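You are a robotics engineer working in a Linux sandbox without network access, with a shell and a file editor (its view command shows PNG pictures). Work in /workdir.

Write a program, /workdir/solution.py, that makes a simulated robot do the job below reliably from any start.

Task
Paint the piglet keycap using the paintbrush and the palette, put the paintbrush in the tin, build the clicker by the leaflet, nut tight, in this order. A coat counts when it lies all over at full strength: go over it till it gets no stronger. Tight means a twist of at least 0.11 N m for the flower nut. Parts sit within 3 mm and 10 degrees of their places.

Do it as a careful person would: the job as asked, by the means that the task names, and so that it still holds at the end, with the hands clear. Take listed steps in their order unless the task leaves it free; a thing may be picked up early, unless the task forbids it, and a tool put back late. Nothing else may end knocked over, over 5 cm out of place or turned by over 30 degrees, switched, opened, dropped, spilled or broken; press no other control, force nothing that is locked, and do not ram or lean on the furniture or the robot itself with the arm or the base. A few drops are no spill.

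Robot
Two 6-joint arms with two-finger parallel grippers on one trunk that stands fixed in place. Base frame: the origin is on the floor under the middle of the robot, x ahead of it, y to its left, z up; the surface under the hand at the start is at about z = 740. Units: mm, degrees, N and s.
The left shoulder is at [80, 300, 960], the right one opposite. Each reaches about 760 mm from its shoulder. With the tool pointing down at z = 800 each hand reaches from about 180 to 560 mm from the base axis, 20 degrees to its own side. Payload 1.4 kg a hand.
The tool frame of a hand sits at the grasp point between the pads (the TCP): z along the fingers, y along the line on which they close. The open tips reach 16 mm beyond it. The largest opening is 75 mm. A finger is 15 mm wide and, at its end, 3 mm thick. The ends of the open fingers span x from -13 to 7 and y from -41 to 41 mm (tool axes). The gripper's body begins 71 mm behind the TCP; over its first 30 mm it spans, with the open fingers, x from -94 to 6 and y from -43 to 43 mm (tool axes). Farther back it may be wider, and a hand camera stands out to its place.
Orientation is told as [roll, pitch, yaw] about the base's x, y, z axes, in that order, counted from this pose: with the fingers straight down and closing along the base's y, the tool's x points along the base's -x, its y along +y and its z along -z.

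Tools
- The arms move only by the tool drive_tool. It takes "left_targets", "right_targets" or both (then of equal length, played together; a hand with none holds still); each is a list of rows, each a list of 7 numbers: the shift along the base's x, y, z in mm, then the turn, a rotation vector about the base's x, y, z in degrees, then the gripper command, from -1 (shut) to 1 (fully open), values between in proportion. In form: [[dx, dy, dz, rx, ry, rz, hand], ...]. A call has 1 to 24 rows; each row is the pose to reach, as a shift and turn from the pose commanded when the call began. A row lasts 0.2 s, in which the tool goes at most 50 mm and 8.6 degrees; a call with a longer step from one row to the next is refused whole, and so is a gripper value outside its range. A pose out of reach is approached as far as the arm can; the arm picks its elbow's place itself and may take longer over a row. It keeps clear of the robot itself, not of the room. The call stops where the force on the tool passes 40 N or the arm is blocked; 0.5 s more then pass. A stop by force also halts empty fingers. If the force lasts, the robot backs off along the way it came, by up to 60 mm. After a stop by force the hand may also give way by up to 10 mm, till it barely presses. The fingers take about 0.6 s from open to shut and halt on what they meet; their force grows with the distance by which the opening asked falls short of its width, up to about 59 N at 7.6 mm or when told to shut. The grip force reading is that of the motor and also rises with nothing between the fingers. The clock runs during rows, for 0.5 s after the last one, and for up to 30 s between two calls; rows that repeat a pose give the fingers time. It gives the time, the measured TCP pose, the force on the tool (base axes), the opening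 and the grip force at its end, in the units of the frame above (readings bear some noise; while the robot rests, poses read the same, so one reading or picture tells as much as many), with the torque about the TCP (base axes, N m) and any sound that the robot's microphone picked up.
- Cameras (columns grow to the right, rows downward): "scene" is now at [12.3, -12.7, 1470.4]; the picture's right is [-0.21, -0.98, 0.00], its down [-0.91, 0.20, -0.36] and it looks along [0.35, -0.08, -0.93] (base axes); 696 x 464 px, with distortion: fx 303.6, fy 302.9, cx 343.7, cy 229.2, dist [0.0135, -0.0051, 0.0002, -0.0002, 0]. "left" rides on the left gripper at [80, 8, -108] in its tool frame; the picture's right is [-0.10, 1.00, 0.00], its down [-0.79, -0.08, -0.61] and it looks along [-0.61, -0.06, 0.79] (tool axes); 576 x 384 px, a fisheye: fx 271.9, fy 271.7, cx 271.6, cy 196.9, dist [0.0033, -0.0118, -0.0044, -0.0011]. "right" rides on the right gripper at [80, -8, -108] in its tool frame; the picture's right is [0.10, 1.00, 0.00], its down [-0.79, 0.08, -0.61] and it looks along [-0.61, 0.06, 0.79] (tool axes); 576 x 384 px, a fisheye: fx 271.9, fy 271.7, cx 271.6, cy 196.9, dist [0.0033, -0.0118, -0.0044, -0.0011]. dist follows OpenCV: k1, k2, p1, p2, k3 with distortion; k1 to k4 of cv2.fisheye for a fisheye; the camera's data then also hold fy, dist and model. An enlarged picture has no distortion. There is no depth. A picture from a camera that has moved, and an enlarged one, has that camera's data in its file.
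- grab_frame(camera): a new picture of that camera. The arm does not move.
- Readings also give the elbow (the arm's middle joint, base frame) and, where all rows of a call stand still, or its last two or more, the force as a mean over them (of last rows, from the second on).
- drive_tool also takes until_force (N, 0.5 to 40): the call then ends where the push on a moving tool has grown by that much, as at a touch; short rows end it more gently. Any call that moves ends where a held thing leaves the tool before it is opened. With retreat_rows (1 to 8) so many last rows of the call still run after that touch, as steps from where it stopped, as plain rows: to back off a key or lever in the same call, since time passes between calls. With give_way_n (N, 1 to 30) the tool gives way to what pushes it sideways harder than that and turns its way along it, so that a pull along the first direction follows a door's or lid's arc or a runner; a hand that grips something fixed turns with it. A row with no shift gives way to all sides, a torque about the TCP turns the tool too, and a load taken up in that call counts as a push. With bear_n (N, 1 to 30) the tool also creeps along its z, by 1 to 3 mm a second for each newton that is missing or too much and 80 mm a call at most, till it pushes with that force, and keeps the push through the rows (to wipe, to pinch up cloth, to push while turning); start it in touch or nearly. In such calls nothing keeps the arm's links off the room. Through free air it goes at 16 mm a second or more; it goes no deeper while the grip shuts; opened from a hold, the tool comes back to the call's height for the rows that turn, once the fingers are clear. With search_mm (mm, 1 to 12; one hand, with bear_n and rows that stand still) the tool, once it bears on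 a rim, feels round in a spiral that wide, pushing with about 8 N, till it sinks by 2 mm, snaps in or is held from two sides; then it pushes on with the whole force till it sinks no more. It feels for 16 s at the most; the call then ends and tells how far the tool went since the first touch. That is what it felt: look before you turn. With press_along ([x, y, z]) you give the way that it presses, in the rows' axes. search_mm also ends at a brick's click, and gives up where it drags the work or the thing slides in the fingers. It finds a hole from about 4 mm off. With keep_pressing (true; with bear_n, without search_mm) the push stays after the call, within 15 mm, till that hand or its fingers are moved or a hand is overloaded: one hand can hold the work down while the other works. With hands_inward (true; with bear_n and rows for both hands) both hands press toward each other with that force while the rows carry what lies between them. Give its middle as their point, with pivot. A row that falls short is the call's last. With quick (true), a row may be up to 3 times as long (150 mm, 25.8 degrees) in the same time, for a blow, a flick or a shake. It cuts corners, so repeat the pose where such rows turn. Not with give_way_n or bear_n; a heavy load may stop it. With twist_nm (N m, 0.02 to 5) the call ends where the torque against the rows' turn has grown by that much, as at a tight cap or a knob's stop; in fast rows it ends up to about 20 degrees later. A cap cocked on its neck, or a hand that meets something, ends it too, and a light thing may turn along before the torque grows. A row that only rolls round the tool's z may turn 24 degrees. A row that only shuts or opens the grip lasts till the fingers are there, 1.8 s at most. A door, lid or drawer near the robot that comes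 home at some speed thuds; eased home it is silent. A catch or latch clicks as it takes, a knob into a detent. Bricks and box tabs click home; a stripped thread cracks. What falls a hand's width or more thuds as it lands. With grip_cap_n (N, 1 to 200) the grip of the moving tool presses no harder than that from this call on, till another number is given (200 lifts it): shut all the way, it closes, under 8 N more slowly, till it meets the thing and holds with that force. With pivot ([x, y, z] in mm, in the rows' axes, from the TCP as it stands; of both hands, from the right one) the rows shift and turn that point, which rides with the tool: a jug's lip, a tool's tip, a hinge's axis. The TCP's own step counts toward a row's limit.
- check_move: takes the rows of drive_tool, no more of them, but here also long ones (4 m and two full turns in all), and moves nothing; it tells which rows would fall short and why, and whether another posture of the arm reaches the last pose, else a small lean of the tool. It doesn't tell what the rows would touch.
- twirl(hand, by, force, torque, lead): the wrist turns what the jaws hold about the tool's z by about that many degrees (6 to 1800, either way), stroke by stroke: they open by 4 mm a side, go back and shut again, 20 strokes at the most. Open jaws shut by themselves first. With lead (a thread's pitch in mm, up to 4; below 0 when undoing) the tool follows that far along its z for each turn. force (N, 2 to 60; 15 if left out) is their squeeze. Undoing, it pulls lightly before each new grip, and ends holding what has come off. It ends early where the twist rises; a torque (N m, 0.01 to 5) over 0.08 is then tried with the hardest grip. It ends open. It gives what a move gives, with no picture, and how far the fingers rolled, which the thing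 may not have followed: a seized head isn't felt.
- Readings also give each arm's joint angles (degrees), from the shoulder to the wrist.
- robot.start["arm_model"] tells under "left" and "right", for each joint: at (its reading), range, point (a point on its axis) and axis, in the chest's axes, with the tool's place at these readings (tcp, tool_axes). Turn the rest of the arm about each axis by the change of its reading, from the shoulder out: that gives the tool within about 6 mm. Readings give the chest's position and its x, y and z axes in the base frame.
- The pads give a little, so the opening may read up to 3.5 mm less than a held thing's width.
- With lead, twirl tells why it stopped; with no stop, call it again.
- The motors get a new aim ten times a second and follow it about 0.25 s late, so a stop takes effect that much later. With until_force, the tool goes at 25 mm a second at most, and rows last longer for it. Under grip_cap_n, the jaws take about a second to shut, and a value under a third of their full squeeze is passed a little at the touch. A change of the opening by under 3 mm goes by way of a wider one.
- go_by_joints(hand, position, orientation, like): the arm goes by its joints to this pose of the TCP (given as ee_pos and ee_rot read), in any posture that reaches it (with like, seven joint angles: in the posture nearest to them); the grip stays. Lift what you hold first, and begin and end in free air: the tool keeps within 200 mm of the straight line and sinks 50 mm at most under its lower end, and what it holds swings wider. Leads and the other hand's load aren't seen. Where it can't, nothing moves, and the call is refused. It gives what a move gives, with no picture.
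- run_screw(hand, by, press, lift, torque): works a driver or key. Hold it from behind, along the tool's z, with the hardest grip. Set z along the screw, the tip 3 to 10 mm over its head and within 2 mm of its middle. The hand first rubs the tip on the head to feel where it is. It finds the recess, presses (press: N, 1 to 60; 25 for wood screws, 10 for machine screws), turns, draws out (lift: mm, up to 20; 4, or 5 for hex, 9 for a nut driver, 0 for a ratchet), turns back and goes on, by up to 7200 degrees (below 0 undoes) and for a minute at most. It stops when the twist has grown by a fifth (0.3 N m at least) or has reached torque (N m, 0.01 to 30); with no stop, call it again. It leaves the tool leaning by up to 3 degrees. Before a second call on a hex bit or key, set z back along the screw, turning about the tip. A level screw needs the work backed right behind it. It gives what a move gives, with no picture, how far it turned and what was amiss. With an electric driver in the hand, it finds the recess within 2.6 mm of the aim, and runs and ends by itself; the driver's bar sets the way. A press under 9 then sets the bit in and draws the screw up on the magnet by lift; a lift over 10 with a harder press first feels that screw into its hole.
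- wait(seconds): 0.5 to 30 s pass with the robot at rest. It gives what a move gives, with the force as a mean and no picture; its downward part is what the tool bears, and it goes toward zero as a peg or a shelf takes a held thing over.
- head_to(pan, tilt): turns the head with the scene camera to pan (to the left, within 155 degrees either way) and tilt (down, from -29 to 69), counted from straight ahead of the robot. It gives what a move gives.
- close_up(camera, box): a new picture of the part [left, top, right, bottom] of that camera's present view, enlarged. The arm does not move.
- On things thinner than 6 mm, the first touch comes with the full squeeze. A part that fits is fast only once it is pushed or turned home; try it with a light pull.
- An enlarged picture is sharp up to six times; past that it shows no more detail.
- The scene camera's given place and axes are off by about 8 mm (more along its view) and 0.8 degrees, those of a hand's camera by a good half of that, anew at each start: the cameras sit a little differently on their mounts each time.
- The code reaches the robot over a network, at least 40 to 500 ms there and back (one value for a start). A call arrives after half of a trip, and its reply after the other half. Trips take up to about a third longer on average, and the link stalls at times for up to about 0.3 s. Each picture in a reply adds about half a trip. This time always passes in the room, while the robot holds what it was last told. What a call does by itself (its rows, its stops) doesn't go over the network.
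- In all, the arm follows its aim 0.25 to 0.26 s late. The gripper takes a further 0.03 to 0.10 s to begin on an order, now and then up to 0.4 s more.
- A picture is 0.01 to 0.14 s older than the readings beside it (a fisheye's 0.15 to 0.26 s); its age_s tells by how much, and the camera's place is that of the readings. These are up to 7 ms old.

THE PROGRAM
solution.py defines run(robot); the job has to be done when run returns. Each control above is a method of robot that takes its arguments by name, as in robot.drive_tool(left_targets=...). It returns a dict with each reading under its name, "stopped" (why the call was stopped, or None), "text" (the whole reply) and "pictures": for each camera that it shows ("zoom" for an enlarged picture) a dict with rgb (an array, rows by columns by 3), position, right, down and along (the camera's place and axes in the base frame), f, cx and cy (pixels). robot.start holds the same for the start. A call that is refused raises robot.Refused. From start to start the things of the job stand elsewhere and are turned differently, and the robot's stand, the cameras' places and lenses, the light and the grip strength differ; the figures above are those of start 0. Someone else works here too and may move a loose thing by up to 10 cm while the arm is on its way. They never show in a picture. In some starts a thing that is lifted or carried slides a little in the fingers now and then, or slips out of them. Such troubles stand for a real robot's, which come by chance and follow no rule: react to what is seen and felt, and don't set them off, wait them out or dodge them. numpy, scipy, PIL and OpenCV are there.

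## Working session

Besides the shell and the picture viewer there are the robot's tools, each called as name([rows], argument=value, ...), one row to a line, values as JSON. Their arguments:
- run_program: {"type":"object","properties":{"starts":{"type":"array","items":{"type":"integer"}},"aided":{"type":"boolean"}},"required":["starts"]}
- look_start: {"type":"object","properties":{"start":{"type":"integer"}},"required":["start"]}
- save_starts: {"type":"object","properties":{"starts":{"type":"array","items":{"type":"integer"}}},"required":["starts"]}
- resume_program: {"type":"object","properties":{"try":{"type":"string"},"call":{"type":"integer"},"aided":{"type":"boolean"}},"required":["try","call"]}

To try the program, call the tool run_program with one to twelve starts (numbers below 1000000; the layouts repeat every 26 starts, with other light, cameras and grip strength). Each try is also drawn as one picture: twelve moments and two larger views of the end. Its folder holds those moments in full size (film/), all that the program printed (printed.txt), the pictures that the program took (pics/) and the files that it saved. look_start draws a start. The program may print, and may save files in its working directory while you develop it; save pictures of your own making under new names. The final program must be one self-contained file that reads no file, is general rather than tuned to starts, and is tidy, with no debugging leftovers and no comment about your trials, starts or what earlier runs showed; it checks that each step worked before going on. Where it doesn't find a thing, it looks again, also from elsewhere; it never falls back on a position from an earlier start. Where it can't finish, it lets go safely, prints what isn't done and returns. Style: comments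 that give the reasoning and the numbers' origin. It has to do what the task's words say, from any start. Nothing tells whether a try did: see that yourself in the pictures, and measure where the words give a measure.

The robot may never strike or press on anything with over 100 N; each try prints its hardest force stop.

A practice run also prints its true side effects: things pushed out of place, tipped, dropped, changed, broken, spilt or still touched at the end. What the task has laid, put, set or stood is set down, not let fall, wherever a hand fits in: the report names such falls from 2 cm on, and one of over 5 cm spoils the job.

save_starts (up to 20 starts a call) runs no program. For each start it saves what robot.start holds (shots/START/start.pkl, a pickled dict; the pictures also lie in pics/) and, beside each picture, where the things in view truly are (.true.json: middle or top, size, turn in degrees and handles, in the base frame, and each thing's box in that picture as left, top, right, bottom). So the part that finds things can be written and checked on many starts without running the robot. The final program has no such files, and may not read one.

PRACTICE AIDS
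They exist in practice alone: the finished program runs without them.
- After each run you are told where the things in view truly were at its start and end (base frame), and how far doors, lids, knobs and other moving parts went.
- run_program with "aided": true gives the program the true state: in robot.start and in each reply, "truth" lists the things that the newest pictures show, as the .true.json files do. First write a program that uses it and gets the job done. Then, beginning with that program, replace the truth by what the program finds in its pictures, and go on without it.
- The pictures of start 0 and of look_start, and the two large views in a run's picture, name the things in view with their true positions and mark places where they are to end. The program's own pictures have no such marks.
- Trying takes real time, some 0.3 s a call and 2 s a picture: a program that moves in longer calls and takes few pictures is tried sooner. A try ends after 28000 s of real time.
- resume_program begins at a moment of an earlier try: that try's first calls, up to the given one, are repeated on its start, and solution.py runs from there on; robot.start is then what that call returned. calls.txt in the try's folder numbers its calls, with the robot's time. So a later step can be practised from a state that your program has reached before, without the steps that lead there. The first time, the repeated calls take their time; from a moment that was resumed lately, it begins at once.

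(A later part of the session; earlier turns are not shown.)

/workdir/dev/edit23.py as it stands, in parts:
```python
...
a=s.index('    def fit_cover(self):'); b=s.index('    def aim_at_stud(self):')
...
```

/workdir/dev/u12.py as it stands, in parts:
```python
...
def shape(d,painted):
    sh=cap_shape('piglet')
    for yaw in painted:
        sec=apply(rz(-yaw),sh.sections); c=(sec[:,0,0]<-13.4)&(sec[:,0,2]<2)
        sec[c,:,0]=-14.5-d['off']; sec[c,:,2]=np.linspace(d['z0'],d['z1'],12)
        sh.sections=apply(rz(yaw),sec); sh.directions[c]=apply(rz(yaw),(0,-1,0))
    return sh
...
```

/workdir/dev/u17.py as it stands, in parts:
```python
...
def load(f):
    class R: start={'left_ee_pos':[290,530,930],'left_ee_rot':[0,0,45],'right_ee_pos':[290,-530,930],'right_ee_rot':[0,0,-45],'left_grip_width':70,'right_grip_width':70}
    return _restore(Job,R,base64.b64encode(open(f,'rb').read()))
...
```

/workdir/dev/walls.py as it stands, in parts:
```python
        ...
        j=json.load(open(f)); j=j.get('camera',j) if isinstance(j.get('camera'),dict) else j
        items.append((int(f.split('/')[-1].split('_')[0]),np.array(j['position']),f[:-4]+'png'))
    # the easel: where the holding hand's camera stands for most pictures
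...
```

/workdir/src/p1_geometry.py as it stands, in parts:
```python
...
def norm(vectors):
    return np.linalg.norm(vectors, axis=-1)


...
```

View /workdir/view/a.png

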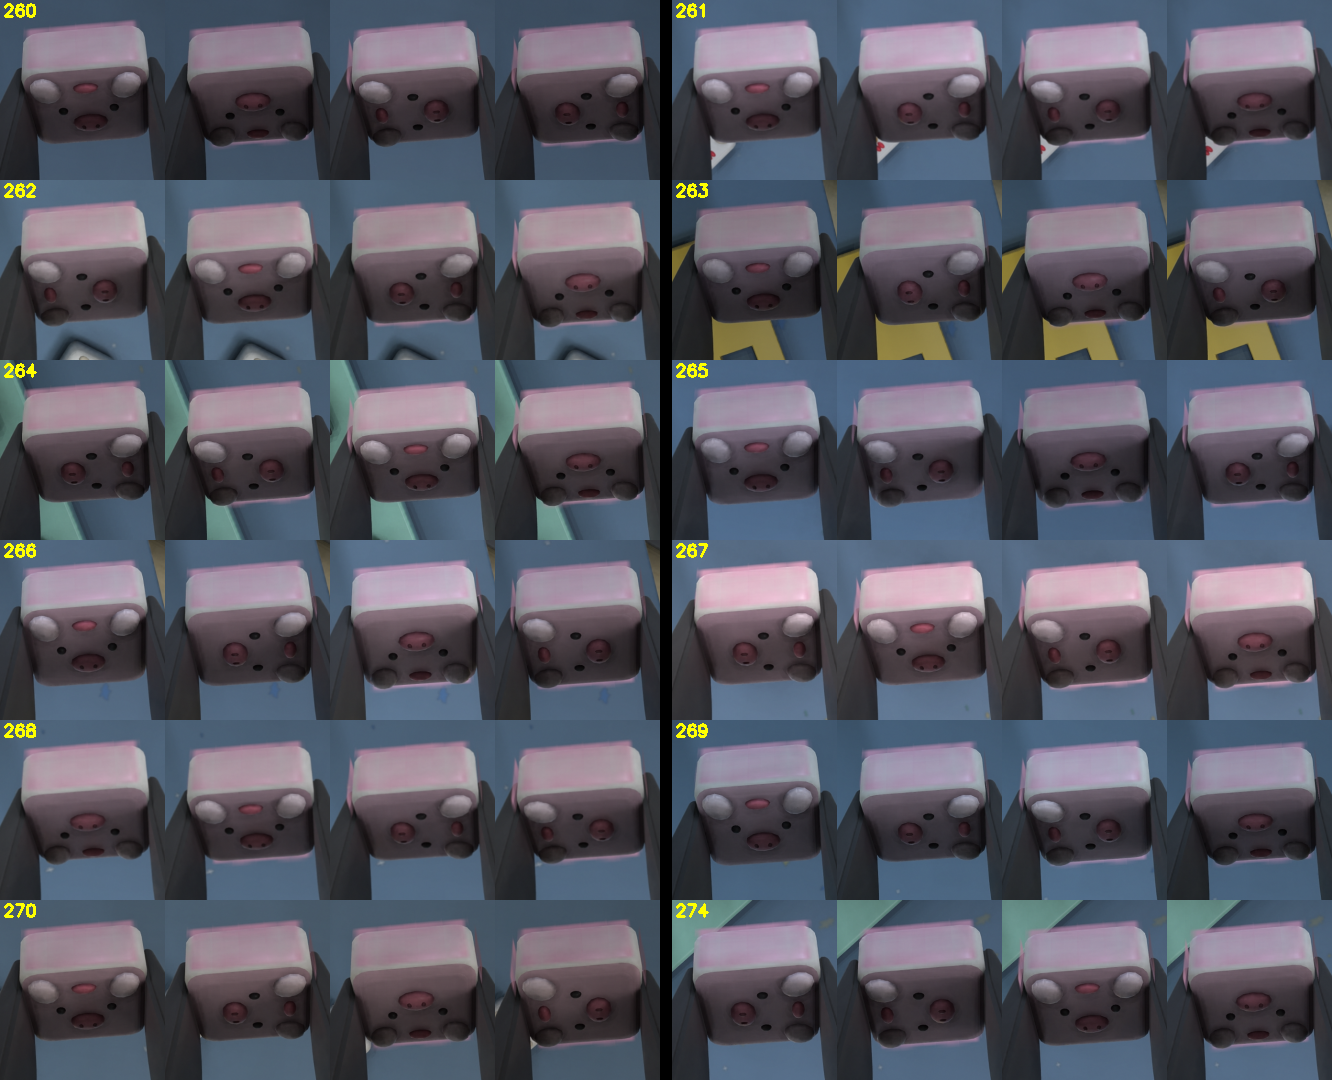

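View /workdir/runs/074_start270/film.png

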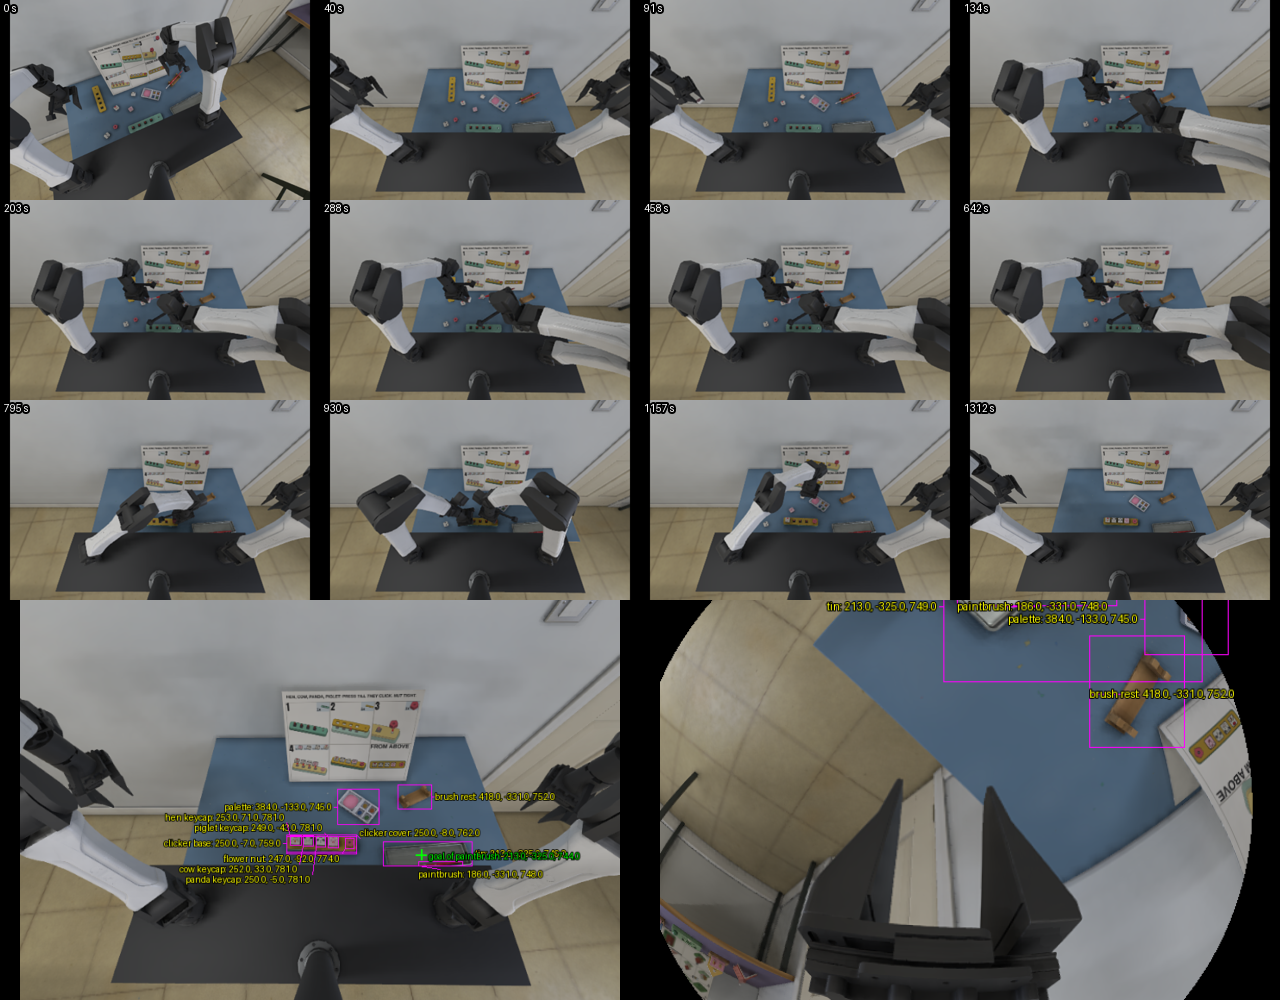

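run_program(starts=[271,272,273,275,276,277,278,279,280,281,282,283])

```text
start 271: the program ran to its end; ended at 1355 s after 677 calls; force stops 0; side effects: none; picture: runs/075_start271/film.png
truly, at the start (base frame, mm): paintbrush middle [345.0, -297.0, 762.0], turned -9.0 degrees; piglet keycap middle [443.0, 91.0, 747.0], turned -3.0 degrees; palette middle [463.0, -259.0, 745.0], turned 106.0 degrees; tin top [242.0, -324.0, 744.0], turned -91.0 degrees; clicker base middle [404.0, -76.0, 759.0], turned 22.0 degrees; clicker cover middle [538.0, 328.0, 744.0], turned 77.0 degrees; flower nut middle [346.0, 329.0, 747.0], turned 50.0 degrees; hen keycap middle [292.0, 158.0, 747.0], turned -126.0 degrees; cow keycap middle [419.0, 173.0, 747.0], turned -66.0 degrees; panda keycap middle [314.0, 219.0, 747.0], turned -138.0 degrees; brush rest middle [345.0, -302.0, 752.0], turned -99.0 degrees; tin middle [242.0, -324.0, 749.0], turned -91.0 degrees; first switch stem middle [332.0, -105.0, 774.0], slid to -0.0 (shut 0.0, open 3.0); second switch stem middle [367.0, -91.0, 774.0], slid to -0.0 (shut 0.0, open 3.0); third switch stem middle [402.0, -77.0, 774.0], slid to -0.0 (shut 0.0, open 3.0); fourth switch stem middle [437.0, -63.0, 774.0], slid to -0.0 (shut 0.0, open 3.0)
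truly, at the end (base frame, mm): paintbrush middle [243.0, -325.0, 749.0], turned -1.0 degrees; piglet keycap middle [426.0, 72.0, 781.0], turned 60.0 degrees; palette middle [463.0, -259.0, 745.0], turned 106.0 degrees; tin top [243.0, -324.0, 744.0], turned -91.0 degrees; clicker base middle [408.0, 41.0, 759.0], turned 60.0 degrees; clicker cover middle [408.0, 41.0, 762.0], turned 60.0 degrees; flower nut middle [451.0, 115.0, 774.0], turned 55.0 degrees; hen keycap middle [369.0, -26.0, 781.0], turned 60.0 degrees; cow keycap middle [388.0, 7.0, 781.0], turned 60.0 degrees; panda keycap middle [407.0, 40.0, 781.0], turned 60.0 degrees; tin middle [243.0, -324.0, 749.0], turned -91.0 degrees; brush rest middle [345.0, -303.0, 752.0], turned -99.0 degrees
truly, parts that move: first switch stem slides from 0 (shut) to 3 (open) mm: -0 at the start, -0 to 3 on the way, -0 at the end; second switch stem slides from 0 (shut) to 3 (open) mm: -0 at the start, -0 to 3 on the way, -0 at the end; third switch stem slides from 0 (shut) to 3 (open) mm: -0 at the start, -0 to 3 on the way, -0 at the end; fourth switch stem slides from 0 (shut) to 3 (open) mm: -0 at the start, -0 to 3 on the way, -0 at the end
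Done.

start 272: the program ran to its end; ended at 1365 s after 737 calls; force stops 0; side effects: none; picture: runs/075_start272/film.png
truly, at the start (base frame, mm): paintbrush middle [362.0, -340.0, 762.0], turned 0.0 degrees; piglet keycap middle [322.0, 31.0, 747.0], turned -24.0 degrees; palette middle [444.0, -270.0, 745.0], turned -82.0 degrees; tin top [278.0, -325.0, 744.0], turned -89.0 degrees; clicker base middle [375.0, -65.0, 759.0], turned -163.0 degrees; clicker cover middle [522.0, 243.0, 744.0], turned -85.0 degrees; flower nut middle [420.0, 315.0, 747.0], turned 148.0 degrees; hen keycap middle [296.0, 171.0, 747.0], turned 63.0 degrees; cow keycap middle [450.0, 109.0, 747.0], turned 20.0 degrees; panda keycap middle [290.0, 278.0, 747.0], turned -7.0 degrees; brush rest middle [363.0, -345.0, 752.0], turned -90.0 degrees; tin middle [278.0, -325.0, 749.0], turned -89.0 degrees; fourth switch stem middle [341.0, -76.0, 774.0], slid to -0.0 (shut 0.0, open 3.0); third switch stem middle [377.0, -64.0, 774.0], slid to -0.0 (shut 0.0, open 3.0); second switch stem middle [413.0, -53.0, 774.0], slid to -0.0 (shut 0.0, open 3.0); first switch stem middle [449.0, -42.0, 774.0], slid to -0.0 (shut 0.0, open 3.0)
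truly, at the end (base frame, mm): paintbrush middle [278.0, -325.0, 749.0], turned -180.0 degrees; piglet keycap middle [382.0, 105.0, 781.0], turned 102.0 degrees; palette middle [444.0, -270.0, 745.0], turned -82.0 degrees; tin top [278.0, -325.0, 744.0], turned -89.0 degrees; clicker base middle [389.0, 70.0, 759.0], turned 102.0 degrees; clicker cover middle [389.0, 70.0, 762.0], turned 102.0 degrees; flower nut middle [372.0, 153.0, 774.0], turned 125.0 degrees; hen keycap middle [405.0, -7.0, 781.0], turned 102.0 degrees; cow keycap middle [397.0, 31.0, 781.0], turned 102.0 degrees; panda keycap middle [389.0, 68.0, 781.0], turned 102.0 degrees; brush rest middle [363.0, -345.0, 752.0], turned -90.0 degrees; tin middle [278.0, -325.0, 749.0], turned -89.0 degrees
truly, parts that move: fourth switch stem slides from 0 (shut) to 3 (open) mm: -0 at the start, -0 to -0 on the way, -0 at the end; third switch stem slides from 0 (shut) to 3 (open) mm: -0 at the start, -0 to 3 on the way, -0 at the end; second switch stem slides from 0 (shut) to 3 (open) mm: -0 at the start, -0 to 3 on the way, -0 at the end; first switch stem slides from 0 (shut) to 3 (open) mm: -0 at the start, -0 to 3 on the way, -0 at the end
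Done.

start 273: the program ran to its end; ended at 1229 s after 677 calls; force stops 0; side effects: none; picture: runs/075_start273/film.png
truly, at the start (base frame, mm): paintbrush middle [450.0, -326.0, 762.0], turned -2.0 degrees; piglet keycap middle [323.0, -64.0, 747.0], turned 90.0 degrees; palette middle [580.0, -438.0, 745.0], turned -155.0 degrees; tin top [307.0, -325.0, 744.0], turned -95.0 degrees; clicker base middle [504.0, -63.0, 759.0], turned -65.0 degrees; clicker cover middle [438.0, 276.0, 744.0], turned -2.0 degrees; flower nut middle [384.0, 207.0, 747.0], turned -99.0 degrees; hen keycap middle [327.0, 196.0, 747.0], turned 30.0 degrees; cow keycap middle [581.0, 114.0, 747.0], turned 165.0 degrees; panda keycap middle [322.0, -2.0, 747.0], turned -95.0 degrees; brush rest middle [450.0, -331.0, 752.0], turned -92.0 degrees; tin middle [307.0, -325.0, 749.0], turned -95.0 degrees; fourth switch stem middle [519.0, -96.0, 774.0], slid to -0.0 (shut 0.0, open 3.0); third switch stem middle [503.0, -61.0, 774.0], slid to -0.0 (shut 0.0, open 3.0); second switch stem middle [487.0, -27.0, 774.0], slid to -0.0 (shut 0.0, open 3.0); first switch stem middle [471.0, 8.0, 774.0], slid to -0.0 (shut 0.0, open 3.0)
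truly, at the end (base frame, mm): paintbrush middle [303.0, -325.0, 749.0], turned -6.0 degrees; piglet keycap middle [391.0, 22.0, 781.0], turned -88.0 degrees; palette middle [580.0, -438.0, 745.0], turned -155.0 degrees; tin top [308.0, -324.0, 744.0], turned -95.0 degrees; clicker base middle [390.0, 58.0, 759.0], turned -88.0 degrees; clicker cover middle [389.0, 59.0, 762.0], turned -88.0 degrees; flower nut middle [393.0, -27.0, 774.0], turned 2.0 degrees; hen keycap middle [387.0, 136.0, 781.0], turned -88.0 degrees; cow keycap middle [388.0, 98.0, 781.0], turned -88.0 degrees; panda keycap middle [390.0, 60.0, 781.0], turned -88.0 degrees; tin middle [308.0, -324.0, 749.0], turned -95.0 degrees; brush rest middle [450.0, -331.0, 752.0], turned -92.0 degrees
truly, parts that move: fourth switch stem slides from 0 (shut) to 3 (open) mm: -0 at the start, -0 to 3 on the way, -0 at the end; third switch stem slides from 0 (shut) to 3 (open) mm: -0 at the start, -0 to 3 on the way, -0 at the end; second switch stem slides from 0 (shut) to 3 (open) mm: -0 at the start, -0 to 3 on the way, -0 at the end; first switch stem slides from 0 (shut) to 3 (open) mm: -0 at the start, -0 to 3 on the way, -0 at the end; light switch rocker turns from -7 (shut) to 7 (open) degrees: 7 at the start, 7 to 7 on the way, 7 at the end
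put the cover on: the cover is not where it was
Done.

start 275: the program ran to its end; ended at 1363 s after 731 calls; force stops 1, the hardest at 40 N; side effects: none; picture: runs/075_start275/film.png
truly, at the start (base frame, mm): paintbrush middle [462.0, -240.0, 762.0], turned 0.0 degrees; piglet keycap middle [531.0, 110.0, 747.0], turned 22.0 degrees; palette middle [555.0, -182.0, 745.0], turned 71.0 degrees; tin top [375.0, -264.0, 744.0], turned -98.0 degrees; clicker base middle [459.0, -35.0, 759.0], turned 18.0 degrees; clicker cover middle [617.0, 365.0, 744.0], turned -79.0 degrees; flower nut middle [389.0, 326.0, 747.0], turned -96.0 degrees; hen keycap middle [378.0, 178.0, 747.0], turned -123.0 degrees; cow keycap middle [539.0, 184.0, 747.0], turned -157.0 degrees; panda keycap middle [322.0, 239.0, 747.0], turned -83.0 degrees; tin middle [375.0, -264.0, 749.0], turned -98.0 degrees; brush rest middle [463.0, -245.0, 752.0], turned -90.0 degrees; first switch stem middle [385.0, -59.0, 774.0], slid to -0.0 (shut 0.0, open 3.0); second switch stem middle [421.0, -47.0, 774.0], slid to -0.0 (shut 0.0, open 3.0); third switch stem middle [457.0, -36.0, 774.0], slid to -0.0 (shut 0.0, open 3.0); fourth switch stem middle [493.0, -24.0, 774.0], slid to -0.0 (shut 0.0, open 3.0)
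truly, at the end (base frame, mm): paintbrush middle [369.0, -266.0, 749.0], turned -8.0 degrees; piglet keycap middle [410.0, 100.0, 781.0], turned 60.0 degrees; palette middle [555.0, -182.0, 745.0], turned 71.0 degrees; tin top [371.0, -263.0, 744.0], turned -97.0 degrees; clicker base middle [392.0, 69.0, 759.0], turned 60.0 degrees; clicker cover middle [392.0, 68.0, 762.0], turned 60.0 degrees; flower nut middle [434.0, 142.0, 774.0], turned -161.0 degrees; hen keycap middle [353.0, 1.0, 781.0], turned 60.0 degrees; cow keycap middle [372.0, 34.0, 781.0], turned 60.0 degrees; panda keycap middle [391.0, 67.0, 781.0], turned 60.0 degrees; tin middle [371.0, -263.0, 749.0], turned -97.0 degrees; brush rest middle [461.0, -245.0, 752.0], turned -90.0 degrees
truly, parts that move: first switch stem slides from 0 (shut) to 3 (open) mm: -0 at the start, -0 to 3 on the way, -0 at the end; second switch stem slides from 0 (shut) to 3 (open) mm: -0 at the start, -0 to 3 on the way, -0 at the end; third switch stem slides from 0 (shut) to 3 (open) mm: -0 at the start, -0 to 3 on the way, -0 at the end; fourth switch stem slides from 0 (shut) to 3 (open) mm: -0 at the start, -0 to 3 on the way, -0 at the end
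Done.

start 276: the program ran to its end; ended at 969 s after 546 calls; force stops 0; side effects: none; picture: runs/075_start276/film.png
truly, at the start (base frame, mm): paintbrush middle [410.0, -240.0, 762.0], turned -7.0 degrees; piglet keycap middle [395.0, 86.0, 747.0], turned -108.0 degrees; palette middle [509.0, -231.0, 745.0], turned -72.0 degrees; tin top [300.0, -273.0, 744.0], turned -93.0 degrees; clicker base middle [297.0, 21.0, 759.0], turned 111.0 degrees; clicker cover middle [337.0, 364.0, 744.0], turned -75.0 degrees; flower nut middle [422.0, 360.0, 747.0], turned -48.0 degrees; hen keycap middle [497.0, 279.0, 747.0], turned -63.0 degrees; cow keycap middle [473.0, 54.0, 747.0], turned 148.0 degrees; panda keycap middle [400.0, 153.0, 747.0], turned 87.0 degrees; brush rest middle [410.0, -245.0, 752.0], turned -97.0 degrees; tin middle [300.0, -273.0, 749.0], turned -93.0 degrees; first switch stem middle [325.0, -52.0, 774.0], slid to -0.0 (shut 0.0, open 3.0); fourth switch stem middle [284.0, 55.0, 774.0], slid to -0.0 (shut 0.0, open 3.0); third switch stem middle [298.0, 19.0, 774.0], slid to -0.0 (shut 0.0, open 3.0); second switch stem middle [311.0, -16.0, 774.0], slid to -0.0 (shut 0.0, open 3.0)
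truly, at the end (base frame, mm): paintbrush middle [440.0, -67.0, 745.0], turned 44.0 degrees; piglet keycap middle [358.0, 77.0, 747.0], turned -57.0 degrees; palette middle [510.0, -231.0, 745.0], turned -72.0 degrees; tin top [300.0, -273.0, 744.0], turned -93.0 degrees; clicker base middle [297.0, 21.0, 759.0], turned 111.0 degrees; clicker cover middle [337.0, 364.0, 744.0], turned -75.0 degrees; flower nut middle [422.0, 360.0, 747.0], turned -48.0 degrees; hen keycap middle [497.0, 279.0, 747.0], turned -63.0 degrees; cow keycap middle [473.0, 54.0, 747.0], turned 148.0 degrees; panda keycap middle [400.0, 153.0, 747.0], turned 87.0 degrees; tin middle [300.0, -273.0, 749.0], turned -93.0 degrees; brush rest middle [409.0, -245.0, 752.0], turned -97.0 degrees
truly, parts that move: first switch stem slides from 0 (shut) to 3 (open) mm: -0 at the start, -0 to -0 on the way, -0 at the end; fourth switch stem slides from 0 (shut) to 3 (open) mm: -0 at the start, -0 to -0 on the way, -0 at the end; third switch stem slides from 0 (shut) to 3 (open) mm: -0 at the start, -0 to -0 on the way, -0 at the end; second switch stem slides from 0 (shut) to 3 (open) mm: -0 at the start, -0 to -0 on the way, -0 at the end
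paint the piglet's first wall: the coat has stopped short of full strength
paint the piglet's first wall: the coat has stopped short of full strength
paint the piglet's first wall: the coat has stopped short of full strength
paint the piglet's first wall: the coat has stopped short of full strength
paint the piglet's first wall: the coat has stopped short of full strength
paint the piglet's first wall: the coat has stopped short of full strength
paint the piglet's first wall: the coat has stopped short of full strength
paint the piglet's first wall: the coat has stopped short of full strength
Not done: paint the piglet's first wall; paint the piglet's second wall; paint the piglet's third wall; paint the piglet's fourth wall; put the brush in the tin; lay the piglet down; make room to build; put the cover on; put the nut on; tighten the nut; click the hen on; click the cow on; click the panda on; click the piglet on; take the hands away

start 277: the program ran to its end; ended at 1709 s after 724 calls; force stops 0; side effects: none; picture: runs/075_start277/film.png
truly, at the start (base frame, mm): paintbrush middle [427.0, -259.0, 762.0], turned -3.0 degrees; piglet keycap middle [306.0, 18.0, 747.0], turned -51.0 degrees; palette middle [580.0, -356.0, 745.0], turned -37.0 degrees; tin top [265.0, -238.0, 744.0], turned -97.0 degrees; clicker base middle [450.0, -11.0, 759.0], turned 108.0 degrees; clicker cover middle [576.0, 333.0, 744.0], turned -122.0 degrees; flower nut middle [388.0, 238.0, 747.0], turned -5.0 degrees; hen keycap middle [276.0, 233.0, 747.0], turned -64.0 degrees; cow keycap middle [483.0, 198.0, 747.0], turned 21.0 degrees; panda keycap middle [360.0, 124.0, 747.0], turned 13.0 degrees; brush rest middle [427.0, -264.0, 752.0],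 turned -93.0 degrees; tin middle [265.0, -238.0, 749.0], turned -97.0 degrees; first switch stem middle [474.0, -85.0, 774.0], slid to -0.0 (shut 0.0, open 3.0); second switch stem middle [462.0, -49.0, 774.0], slid to -0.0 (shut 0.0, open 3.0); fourth switch stem middle [439.0, 23.0, 774.0], slid to -0.0 (shut 0.0, open 3.0); third switch stem middle [451.0, -13.0, 774.0], slid to -0.0 (shut 0.0, open 3.0)
truly, at the end (base frame, mm): paintbrush middle [264.0, -240.0, 749.0], turned -7.0 degrees; piglet keycap middle [408.0, 82.0, 781.0], turned 42.0 degrees; palette middle [580.0, -356.0, 745.0], turned -38.0 degrees; tin top [268.0, -237.0, 744.0], turned -97.0 degrees; clicker base middle [382.0, 58.0, 759.0], turned 43.0 degrees; clicker cover middle [382.0, 57.0, 762.0], turned 43.0 degrees; flower nut middle [444.0, 115.0, 774.0], turned -20.0 degrees; hen keycap middle [325.0, 4.0, 781.0], turned 43.0 degrees; cow keycap middle [353.0, 30.0, 781.0], turned 43.0 degrees; panda keycap middle [381.0, 56.0, 781.0], turned 43.0 degrees; tin middle [268.0, -237.0, 749.0], turned -97.0 degrees; brush rest middle [427.0, -264.0, 752.0], turned -93.0 degrees
truly, parts that move: first switch stem slides from 0 (shut) to 3 (open) mm: -0 at the start, -0 to 3 on the way, -0 at the end; second switch stem slides from 0 (shut) to 3 (open) mm: -0 at the start, -0 to 3 on the way, -0 at the end; fourth switch stem slides from 0 (shut) to 3 (open) mm: -0 at the start, -0 to 3 on the way, -0 at the end; third switch stem slides from 0 (shut) to 3 (open) mm: -0 at the start, -0 to 3 on the way, -0 at the end
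Done.

start 278: the program ran to its end; ended at 1776 s after 959 calls; force stops 0; side effects: none; picture: runs/075_start278/film.png
truly, at the start (base frame, mm): paintbrush middle [357.0, -230.0, 762.0], turned 3.0 degrees; piglet keycap middle [372.0, -70.0, 747.0], turned 85.0 degrees; palette middle [482.0, -375.0, 745.0], turned -104.0 degrees; tin top [271.0, -365.0, 744.0], turned -95.0 degrees; clicker base middle [256.0, -11.0, 759.0], turned 87.0 degrees; clicker cover middle [504.0, 272.0, 744.0], turned 97.0 degrees; flower nut middle [434.0, 256.0, 747.0], turned -5.0 degrees; hen keycap middle [394.0, 145.0, 747.0], turned -65.0 degrees; cow keycap middle [479.0, -63.0, 747.0], turned -17.0 degrees; panda keycap middle [329.0, 74.0, 747.0], turned -44.0 degrees; brush rest middle [358.0, -235.0, 752.0], turned -87.0 degrees; tin middle [271.0, -365.0, 749.0], turned -95.0 degrees; first switch stem middle [251.0, -89.0, 774.0], slid to -0.0 (shut 0.0, open 3.0); second switch stem middle [254.0, -51.0, 774.0], slid to -0.0 (shut 0.0, open 3.0); leaflet middle [626.0, -70.0, 873.0], turned -87.0 degrees; fourth switch stem middle [258.0, 25.0, 774.0], slid to -0.0 (shut 0.0, open 3.0)
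truly, at the end (base frame, mm): paintbrush middle [270.0, -366.0, 749.0], turned -7.0 degrees; piglet keycap middle [259.0, 25.0, 781.0], turned 86.0 degrees; palette middle [482.0, -375.0, 745.0], turned -104.0 degrees; tin top [273.0, -365.0, 744.0], turned -95.0 degrees; clicker base middle [257.0, -11.0, 759.0], turned 86.0 degrees; clicker cover middle [257.0, -12.0, 762.0], turned 87.0 degrees; flower nut middle [262.0, 74.0, 774.0], turned -117.0 degrees; hen keycap middle [252.0, -89.0, 781.0], turned 87.0 degrees; cow keycap middle [254.0, -51.0, 781.0], turned 86.0 degrees; panda keycap middle [257.0, -13.0, 781.0], turned 87.0 degrees; tin middle [273.0, -365.0, 749.0], turned -95.0 degrees; brush rest middle [357.0, -235.0, 752.0], turned -86.0 degrees
truly, parts that move: first switch stem slides from 0 (shut) to 3 (open) mm: -0 at the start, -0 to 3 on the way, -0 at the end; second switch stem slides from 0 (shut) to 3 (open) mm: -0 at the start, -0 to 3 on the way, -0 at the end; fourth switch stem slides from 0 (shut) to 3 (open) mm: -0 at the start, -0 to 3 on the way, -0 at the end; third switch stem slides from 0 (shut) to 3 (open) mm: -0 at the start, -0 to -0 on the way, -0 at the end
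paint the piglet's fourth wall: the coat has stopped short of full strength
click the hen on: the hen is not where it was
Done.

start 279: the program ran to its end; ended at 1233 s after 683 calls; force stops 0; side effects: none; picture: runs/075_start279/film.png
truly, at the start (base frame, mm): paintbrush middle [369.0, -339.0, 762.0], turned 6.0 degrees; piglet keycap middle [360.0, 98.0, 747.0], turned 33.0 degrees; palette middle [463.0, -219.0, 745.0], turned 89.0 degrees; tin top [276.0, -300.0, 744.0], turned -96.0 degrees; clicker base middle [443.0, -14.0, 759.0], turned -87.0 degrees; clicker cover middle [524.0, 234.0, 744.0], turned -171.0 degrees; flower nut middle [377.0, 184.0, 747.0], turned 144.0 degrees; hen keycap middle [268.0, 247.0, 747.0], turned -87.0 degrees; cow keycap middle [280.0, 47.0, 747.0], turned -65.0 degrees; panda keycap middle [316.0, 159.0, 747.0], turned 35.0 degrees; brush rest middle [370.0, -344.0, 752.0], turned -84.0 degrees; tin middle [276.0, -300.0, 749.0], turned -96.0 degrees; first switch stem middle [439.0, 64.0, 774.0], slid to -0.0 (shut 0.0, open 3.0); fourth switch stem middle [445.0, -50.0, 774.0], slid to -0.0 (shut 0.0, open 3.0); second switch stem middle [441.0, 26.0, 774.0], slid to -0.0 (shut 0.0, open 3.0); leaflet middle [630.0, -98.0, 873.0], turned -89.0 degrees
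truly, at the end (base frame, mm): paintbrush middle [269.0, -300.0, 748.0], turned -6.0 degrees; piglet keycap middle [412.0, 67.0, 781.0], turned 44.0 degrees; palette middle [463.0, -219.0, 745.0], turned 89.0 degrees; tin top [272.0, -299.0, 744.0], turned -96.0 degrees; clicker base middle [387.0, 42.0, 759.0], turned 45.0 degrees; clicker cover middle [386.0, 41.0, 762.0], turned 45.0 degrees; flower nut middle [447.0, 102.0, 774.0], turned 8.0 degrees; hen keycap middle [331.0, -13.0, 781.0], turned 44.0 degrees; cow keycap middle [358.0, 14.0, 781.0], turned 45.0 degrees; panda keycap middle [385.0, 40.0, 781.0], turned 45.0 degrees; brush rest middle [370.0, -343.0, 752.0], turned -84.0 degrees; tin middle [272.0, -299.0, 749.0], turned -96.0 degrees
truly, parts that move: first switch stem slides from 0 (shut) to 3 (open) mm: -0 at the start, -0 to -0 on the way, -0 at the end; fourth switch stem slides from 0 (shut) to 3 (open) mm: -0 at the start, -0 to 3 on the way, -0 at the end; second switch stem slides from 0 (shut) to 3 (open) mm: -0 at the start, -0 to 3 on the way, -0 at the end; third switch stem slides from 0 (shut) to 3 (open) mm: -0 at the start, -0 to 3 on the way, -0 at the end
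put the nut on: the nut is not where it was
Done.

start 280: the program ran to its end; ended at 1355 s after 762 calls; force stops 0; side effects: none; picture: runs/075_start280/film.png
truly, at the start (base frame, mm): paintbrush middle [361.0, -269.0, 762.0], turned 8.0 degrees; piglet keycap middle [291.0, 107.0, 747.0], turned -67.0 degrees; palette middle [474.0, -334.0, 745.0], turned 89.0 degrees; tin top [282.0, -215.0, 744.0], turned -89.0 degrees; clicker base middle [345.0, -36.0, 759.0], turned 3.0 degrees; clicker cover middle [533.0, 313.0, 744.0], turned 174.0 degrees; flower nut middle [249.0, 247.0, 747.0], turned 143.0 degrees; hen keycap middle [432.0, 190.0, 747.0], turned 154.0 degrees; cow keycap middle [382.0, 50.0, 747.0], turned -87.0 degrees; panda keycap middle [408.0, 135.0, 747.0], turned -72.0 degrees; brush rest middle [362.0, -274.0, 752.0], turned -82.0 degrees; tin middle [282.0, -215.0, 749.0], turned -89.0 degrees; fourth switch stem middle [381.0, -34.0, 774.0], slid to -0.0 (shut 0.0, open 3.0); third switch stem middle [343.0, -36.0, 774.0], slid to -0.0 (shut 0.0, open 3.0); second switch stem middle [305.0, -38.0, 774.0], slid to -0.0 (shut 0.0, open 3.0); first switch stem middle [267.0, -40.0, 774.0], slid to -0.0 (shut 0.0, open 3.0)
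truly, at the end (base frame, mm): paintbrush middle [276.0, -211.0, 749.0], turned 179.0 degrees; piglet keycap middle [304.0, 60.0, 781.0], turned 117.0 degrees; palette middle [474.0, -334.0, 745.0], turned 90.0 degrees; tin top [276.0, -216.0, 744.0], turned -91.0 degrees; clicker base middle [321.0, 28.0, 759.0], turned 117.0 degrees; clicker cover middle [321.0, 29.0, 762.0], turned 117.0 degrees; flower nut middle [282.0, 104.0, 774.0], turned 142.0 degrees; hen keycap middle [356.0, -42.0, 781.0], turned 117.0 degrees; cow keycap middle [339.0, -8.0, 781.0], turned 117.0 degrees; panda keycap middle [322.0, 26.0, 781.0], turned 116.0 degrees; brush rest middle [362.0, -274.0, 752.0], turned -82.0 degrees; tin middle [276.0, -216.0, 749.0], turned -91.0 degrees
truly, parts that move: fourth switch stem slides from 0 (shut) to 3 (open) mm: -0 at the start, -0 to 3 on the way, -0 at the end; third switch stem slides from 0 (shut) to 3 (open) mm: -0 at the start, -0 to 3 on the way, -0 at the end; second switch stem slides from 0 (shut) to 3 (open) mm: -0 at the start, -0 to 3 on the way, -0 at the end; first switch stem slides from 0 (shut) to 3 (open) mm: -0 at the start, -0 to 3 on the way, -0 at the end
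Done.

start 281: the program ran to its end; ended at 1289 s after 685 calls; force stops 0; side effects: none; picture: runs/075_start281/film.png
truly, at the start (base frame, mm): paintbrush middle [552.0, -197.0, 762.0], turned 3.0 degrees; piglet keycap middle [424.0, 190.0, 747.0], turned -119.0 degrees; palette middle [666.0, -218.0, 745.0], turned 95.0 degrees; tin top [346.0, -198.0, 744.0], turned -89.0 degrees; clicker base middle [425.0, -6.0, 759.0], turned -10.0 degrees; clicker cover middle [556.0, 368.0, 744.0], turned -89.0 degrees; flower nut middle [352.0, 332.0, 747.0], turned 135.0 degrees; hen keycap middle [559.0, 179.0, 747.0], turned -82.0 degrees; cow keycap middle [490.0, 250.0, 747.0], turned 50.0 degrees; panda keycap middle [447.0, 370.0, 747.0], turned -137.0 degrees; tin middle [346.0, -198.0, 749.0], turned -89.0 degrees; brush rest middle [553.0, -202.0, 752.0], turned -87.0 degrees; first switch stem middle [348.0, 7.0, 774.0], slid to -0.0 (shut 0.0, open 3.0); fourth switch stem middle [460.0, -12.0, 774.0], slid to -0.0 (shut 0.0, open 3.0); third switch stem middle [423.0, -6.0, 774.0], slid to -0.0 (shut 0.0, open 3.0); second switch stem middle [386.0, 1.0, 774.0], slid to -0.0 (shut 0.0, open 3.0)
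truly, at the end (base frame, mm): paintbrush middle [347.0, -200.0, 749.0], turned 0.0 degrees; piglet keycap middle [383.0, 108.0, 781.0], turned 73.0 degrees; palette middle [667.0, -218.0, 745.0], turned 95.0 degrees; tin top [345.0, -198.0, 744.0], turned -89.0 degrees; clicker base middle [373.0, 73.0, 759.0], turned 73.0 degrees; clicker cover middle [373.0, 73.0, 762.0], turned 73.0 degrees; flower nut middle [397.0, 155.0, 774.0], turned 128.0 degrees; hen keycap middle [350.0, -1.0, 781.0], turned 73.0 degrees; cow keycap middle [361.0, 35.0, 781.0], turned 73.0 degrees; panda keycap middle [372.0, 71.0, 781.0], turned 73.0 degrees; tin middle [345.0, -198.0, 749.0], turned -89.0 degrees
truly, parts that move: first switch stem slides from 0 (shut) to 3 (open) mm: -0 at the start, -0 to 3 on the way, -0 at the end; fourth switch stem slides from 0 (shut) to 3 (open) mm: -0 at the start, -0 to 3 on the way, -0 at the end; third switch stem slides from 0 (shut) to 3 (open) mm: -0 at the start, -0 to 3 on the way, -0 at the end; second switch stem slides from 0 (shut) to 3 (open) mm: -0 at the start, -0 to 3 on the way, -0 at the end
Done.

start 282: the program ran to its end; ended at 1396 s after 750 calls; force stops 1, the hardest at 40 N; side effects: none; picture: runs/075_start282/film.png
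truly, at the start (base frame, mm): paintbrush middle [434.0, -300.0, 762.0], turned -1.0 degrees; piglet keycap middle [382.0, 51.0, 747.0], turned -93.0 degrees; palette middle [515.0, -276.0, 745.0], turned -97.0 degrees; tin top [339.0, -380.0, 744.0], turned -91.0 degrees; clicker base middle [372.0, -50.0, 759.0], turned 19.0 degrees; clicker cover middle [514.0, 164.0, 744.0], turned 86.0 degrees; flower nut middle [452.0, 197.0, 747.0], turned -87.0 degrees; hen keycap middle [354.0, 224.0, 747.0], turned -170.0 degrees; cow keycap middle [524.0, 1.0, 747.0], turned -9.0 degrees; panda keycap middle [361.0, 127.0, 747.0], turned -119.0 degrees; brush rest middle [435.0, -305.0, 752.0], turned -91.0 degrees; tin middle [339.0, -380.0, 749.0], turned -91.0 degrees; second switch stem middle [334.0, -63.0, 774.0], slid to -0.0 (shut 0.0, open 3.0); first switch stem middle [298.0, -76.0, 774.0], slid to -0.0 (shut 0.0, open 3.0); third switch stem middle [370.0, -51.0, 774.0], slid to -0.0 (shut 0.0, open 3.0); fourth switch stem middle [406.0, -38.0, 774.0], slid to -0.0 (shut 0.0, open 3.0)
truly, at the end (base frame, mm): paintbrush middle [337.0, -382.0, 749.0], turned -2.0 degrees; piglet keycap middle [397.0, 2.0, 781.0], turned -105.0 degrees; palette middle [515.0, -275.0, 745.0], turned -97.0 degrees; tin top [335.0, -379.0, 744.0], turned -91.0 degrees; clicker base middle [407.0, 37.0, 759.0], turned -105.0 degrees; clicker cover middle [406.0, 37.0, 762.0], turned -105.0 degrees; flower nut middle [385.0, -45.0, 774.0], turned -128.0 degrees; hen keycap middle [426.0, 112.0, 781.0], turned -105.0 degrees; cow keycap middle [417.0, 75.0, 781.0], turned -105.0 degrees; panda keycap middle [407.0, 39.0, 781.0], turned -105.0 degrees; tin middle [335.0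, -379.0, 749.0], turned -91.0 degrees; brush rest middle [435.0, -305.0, 752.0], turned -92.0 degrees
truly, parts that move: second switch stem slides from 0 (shut) to 3 (open) mm: -0 at the start, -0 to -0 on the way, -0 at the end; first switch stem slides from 0 (shut) to 3 (open) mm: -0 at the start, -0 to -0 on the way, -0 at the end; third switch stem slides from 0 (shut) to 3 (open) mm: -0 at the start, -0 to 3 on the way, -0 at the end; fourth switch stem slides from 0 (shut) to 3 (open) mm: -0 at the start, -0 to 3 on the way, -0 at the end
Done.

start 283: the program ran to its end; ended at 1426 s after 752 calls; force stops 0; side effects: none; picture: runs/075_start283/film.png
truly, at the start (base frame, mm): paintbrush middle [412.0, -391.0, 762.0], turned -2.0 degrees; piglet keycap middle [360.0, -69.0, 747.0], turned -110.0 degrees; palette middle [501.0, -342.0, 745.0], turned -103.0 degrees; tin top [323.0, -372.0, 744.0], turned -81.0 degrees; clicker base middle [433.0, -163.0, 759.0], turned -161.0 degrees; clicker cover middle [516.0, 102.0, 744.0], turned -94.0 degrees; flower nut middle [371.0, 156.0, 747.0], turned 166.0 degrees; hen keycap middle [437.0, 39.0, 747.0], turned 116.0 degrees; cow keycap middle [453.0, -53.0, 747.0], turned -25.0 degrees; panda keycap middle [290.0, -63.0, 747.0], turned 159.0 degrees; fourth switch stem middle [399.0, -175.0, 774.0], slid to -0.0 (shut 0.0, open 3.0); brush rest middle [413.0, -396.0, 752.0], turned -92.0 degrees; tin middle [323.0, -372.0, 749.0], turned -81.0 degrees; third switch stem middle [435.0, -162.0, 774.0], slid to -0.0 (shut 0.0, open 3.0); second switch stem middle [471.0, -150.0, 774.0], slid to -0.0 (shut 0.0, open 3.0); first switch stem middle [507.0, -138.0, 774.0],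 slid to -0.0 (shut 0.0, open 3.0)
truly, at the end (base frame, mm): paintbrush middle [316.0, -375.0, 748.0], turned 9.0 degrees; piglet keycap middle [309.0, 258.0, 781.0], turned 91.0 degrees; palette middle [502.0, -342.0, 745.0], turned -103.0 degrees; tin top [318.0, -372.0, 744.0], turned -81.0 degrees; clicker base middle [310.0, 222.0, 759.0], turned 91.0 degrees; clicker cover middle [310.0, 223.0, 762.0], turned 91.0 degrees; flower nut middle [309.0, 307.0, 774.0], turned 142.0 degrees; hen keycap middle [311.0, 144.0, 781.0], turned 91.0 degrees; cow keycap middle [310.0, 182.0, 781.0], turned 91.0 degrees; panda keycap middle [310.0, 220.0, 781.0], turned 91.0 degrees; tin middle [318.0, -372.0, 749.0], turned -81.0 degrees; brush rest middle [412.0, -394.0, 752.0], turned -91.0 degrees
truly, parts that move: fourth switch stem slides from 0 (shut) to 3 (open) mm: -0 at the start, -0 to 3 on the way, -0 at the end; third switch stem slides from 0 (shut) to 3 (open) mm: -0 at the start, -0 to 3 on the way, -0 at the end; second switch stem slides from 0 (shut) to 3 (open) mm: -0 at the start, -0 to 3 on the way, -0 at the end; first switch stem slides from 0 (shut) to 3 (open) mm: -0 at the start, -0 to 3 on the way, -0 at the end
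Done.
```

```bash
cd /workdir; ls runs/075_start276/pics | wc -l; python3 - <<'E'
import glob,json,numpy as np,cv2
d='/workdir/runs/075_start276'
fs=sorted(glob.glob(d+'/pics/*_zoom.png'),key=lambda f:int(f.split('/')[-1].split('_')[0]))
items=[]
for f in fs:
    j=json.load(open(f[:-3]+'json')); items.append((int(f.split('/')[-1].split('_')[0]),np.array(j['position']),f))
P=np.array([p for _,p,_ in items]); cnt=(np.linalg.norm(P[:,None]-P[None],axis=-1)<15).sum(1); c=P[cnt.argmax()]
e=[(n,f) for n,p,f in items if np.linalg.norm(p-c)<20]
print([n for n,_ in e])
sel=e[:32]+e[-8:]
ims=[]
for n,f in sel:
    im=cv2.imread(f); h,w=im.shape[:2]; im=cv2.resize(im[int(.1*h):int(.85*h),int(.15*w):int(.85*w)],(170,170),interpolation=cv2.INTER_AREA); cv2.putText(im,str(n),(3,14),0,.5,(0,255,255),1); ims.append(im)
cv2.imwrite('/workdir/view/a.png',np.vstack([np.hstack(ims[i:i+8]) for i in range(0,40,8)]))
E
```

```text
476
[95, 100, 102, 106, 110, 112, 115, 117, 119, 122, 124, 126, 129, 131, 133, 135, 138, 140, 142, 144, 162, 169, 173, 176, 180, 182, 184, 186, 189, 191, 193, 195, 198, 200, 202, 204, 206, 209, 211, 213, 229, 234, 238, 241, 243, 245, 247, 250, 252, 254, 256, 258, 260, 263, 265, 267, 269, 271, 273, 290, 296, 299, 303, 306, 308, 310, 312, 314, 316, 319, 321, 323, 325, 327, 329, 331, 333, 336, 338, 351, 358, 361, 364, 366, 369, 371, 373, 375, 377, 379, 381, 383, 385, 387, 390, 392, 394, 396, 410, 416, 419, 422, 424, 427, 429, 431, 433, 435, 437, 439, 441, 443, 445, 447, 450, 452, 454, 469, 476, 479, 482, 485, 487, 489, 491, 494, 496, 498, 500, 502, 504, 506, 508, 510, 512, 514, 516, 530, 536, 539, 542, 546, 549, 551, 553, 555, 557, 559, 561, 563, 565, 567, 569, 571, 574, 576, 578, 580]
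```

View /workdir/view/a.png

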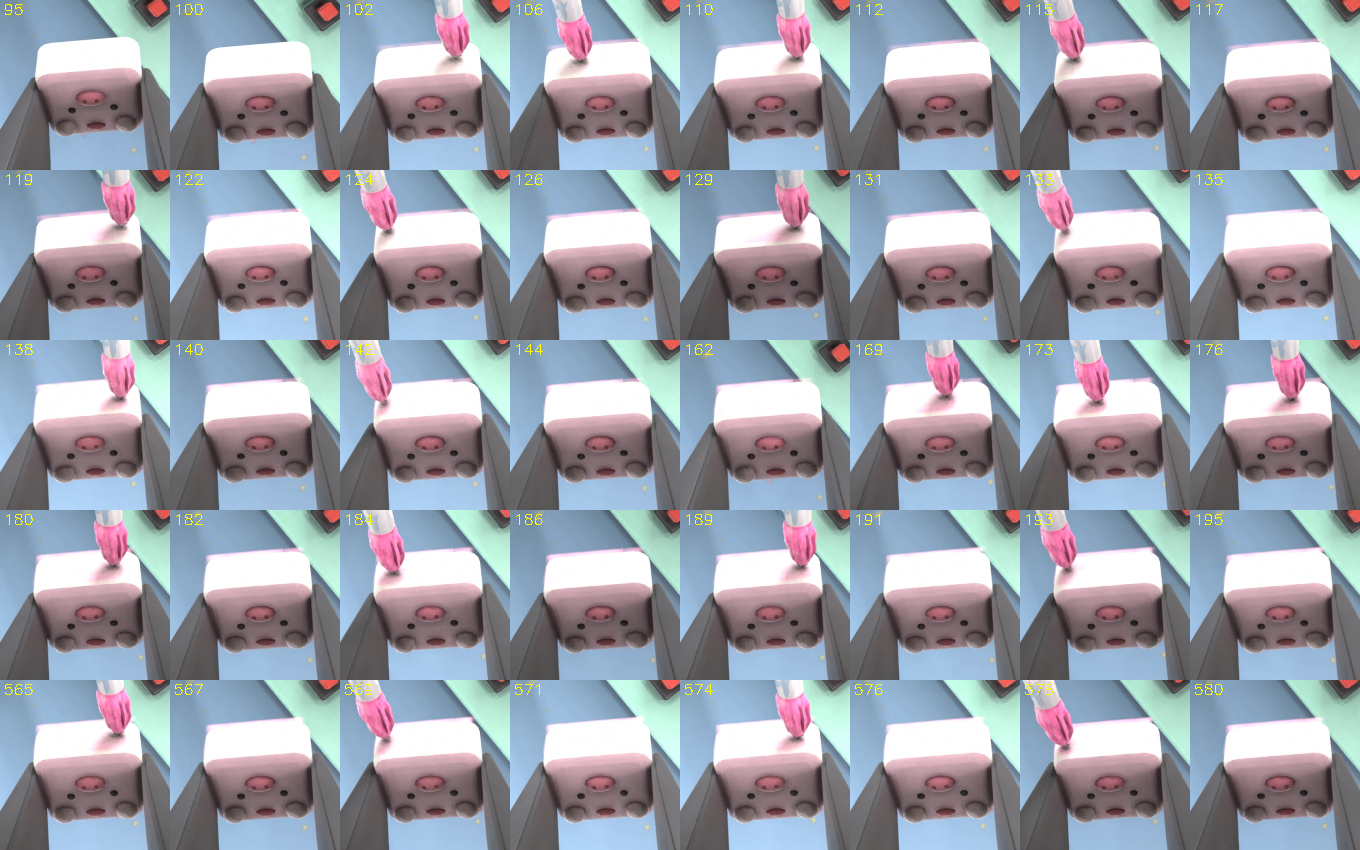

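```bash
cd /workdir; python3 - <<'E'
import glob,json,numpy as np,cv2
out=[]
for d in sorted(glob.glob('/workdir/runs/0[67]*_start*')):
    fs=sorted(glob.glob(d+'/pics/*_zoom.png'),key=lambda f:int(f.split('/')[-1].split('_')[0]))
    if len(fs)<150: continue
    items=[]
    for f in fs:
        j=json.load(open(f[:-3]+'json')); items.append((int(f.split('/')[-1].split('_')[0]),np.array(j['position']),f))
    P=np.array([p for _,p,_ in items]); cnt=(np.linalg.norm(P[:,None]-P[None],axis=-1)<15).sum(1); cnt[P[:,2]>1300]=0; c=P[cnt.argmax()]
    e=[(n,f) for n,p,f in items if np.linalg.norm(p-c)<20]
    im=cv2.imread(e[1][1]); h,w=im.shape[:2]; r=im[int(.29*h):int(.36*h),int(.42*w):int(.62*w)].reshape(-1,3)
    out.append((np.median(r,0)[::-1].astype(int).tolist(),d[14:]))
out.sort(key=lambda o:-max(o[0])); print(len(out)); print(out[:20]); print(out[-5:])
E
python3 - <<'E'
import cv2,numpy as np,glob
d='/workdir/runs/075_start276'
fs=sorted(glob.glob(d+'/pics/*.png'),key=lambda f:int(f.split('/')[-1].split('_')[0]))
print([f.split('/')[-1] for f in fs if 70<int(f.split('/')[-1].split('_')[0])<100])
print([f.split('/')[-1] for f in fs if 'zoom' not in f][:30])
E
```

```text
70
[([255, 255, 255], '075_start276'), ([236, 237, 246], '073_start257'), ([224, 234, 244], '075_start273'), ([201, 206, 213], '067_start218'), ([191, 199, 210], '074_start261'), ([210, 205, 206], '074_start267'), ([179, 188, 206], '066_start204'), ([192, 196, 206], '071_start228'), ([202, 195, 204], '066_start200'), ([187, 192, 201], '071_start227'), ([187, 192, 199], '071_start224'), ([187, 190, 198], '066_start206'), ([187, 190, 198], '067_start206'), ([172, 185, 198], '067_start212'), ([187, 188, 198], '073_start234'), ([197, 195, 193], '071_start222'), ([189, 191, 196], '071_start223'), ([188, 190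, 194], '067_start213'), ([184, 191, 193], '066_start209'), ([172, 178, 193], '067_start214')]
[([154, 148, 149], '072_start226'), ([146, 148, 153], '067_start216'), ([150, 144, 145], '071_start226'), ([143, 146, 149], '071_start230'), ([132, 135, 143], '066_start201')]
['072_right.png', '075_right.png', '081_zoom.png', '085_zoom.png', '086_zoom.png', '092_zoom.png', '095_zoom.png', '097_zoom.png']
['000_scene.png', '000_left.png', '000_right.png', '003_scene.png', '016_left.png', '018_left.png', '019_left.png', '022_left.png', '025_left.png', '026_left.png', '031_left.png', '032_left.png', '037_right.png', '040_right.png', '041_right.png', '044_right.png', '045_right.png', '049_right.png', '052_right.png', '072_right.png', '075_right.png', '597_right.png']
```

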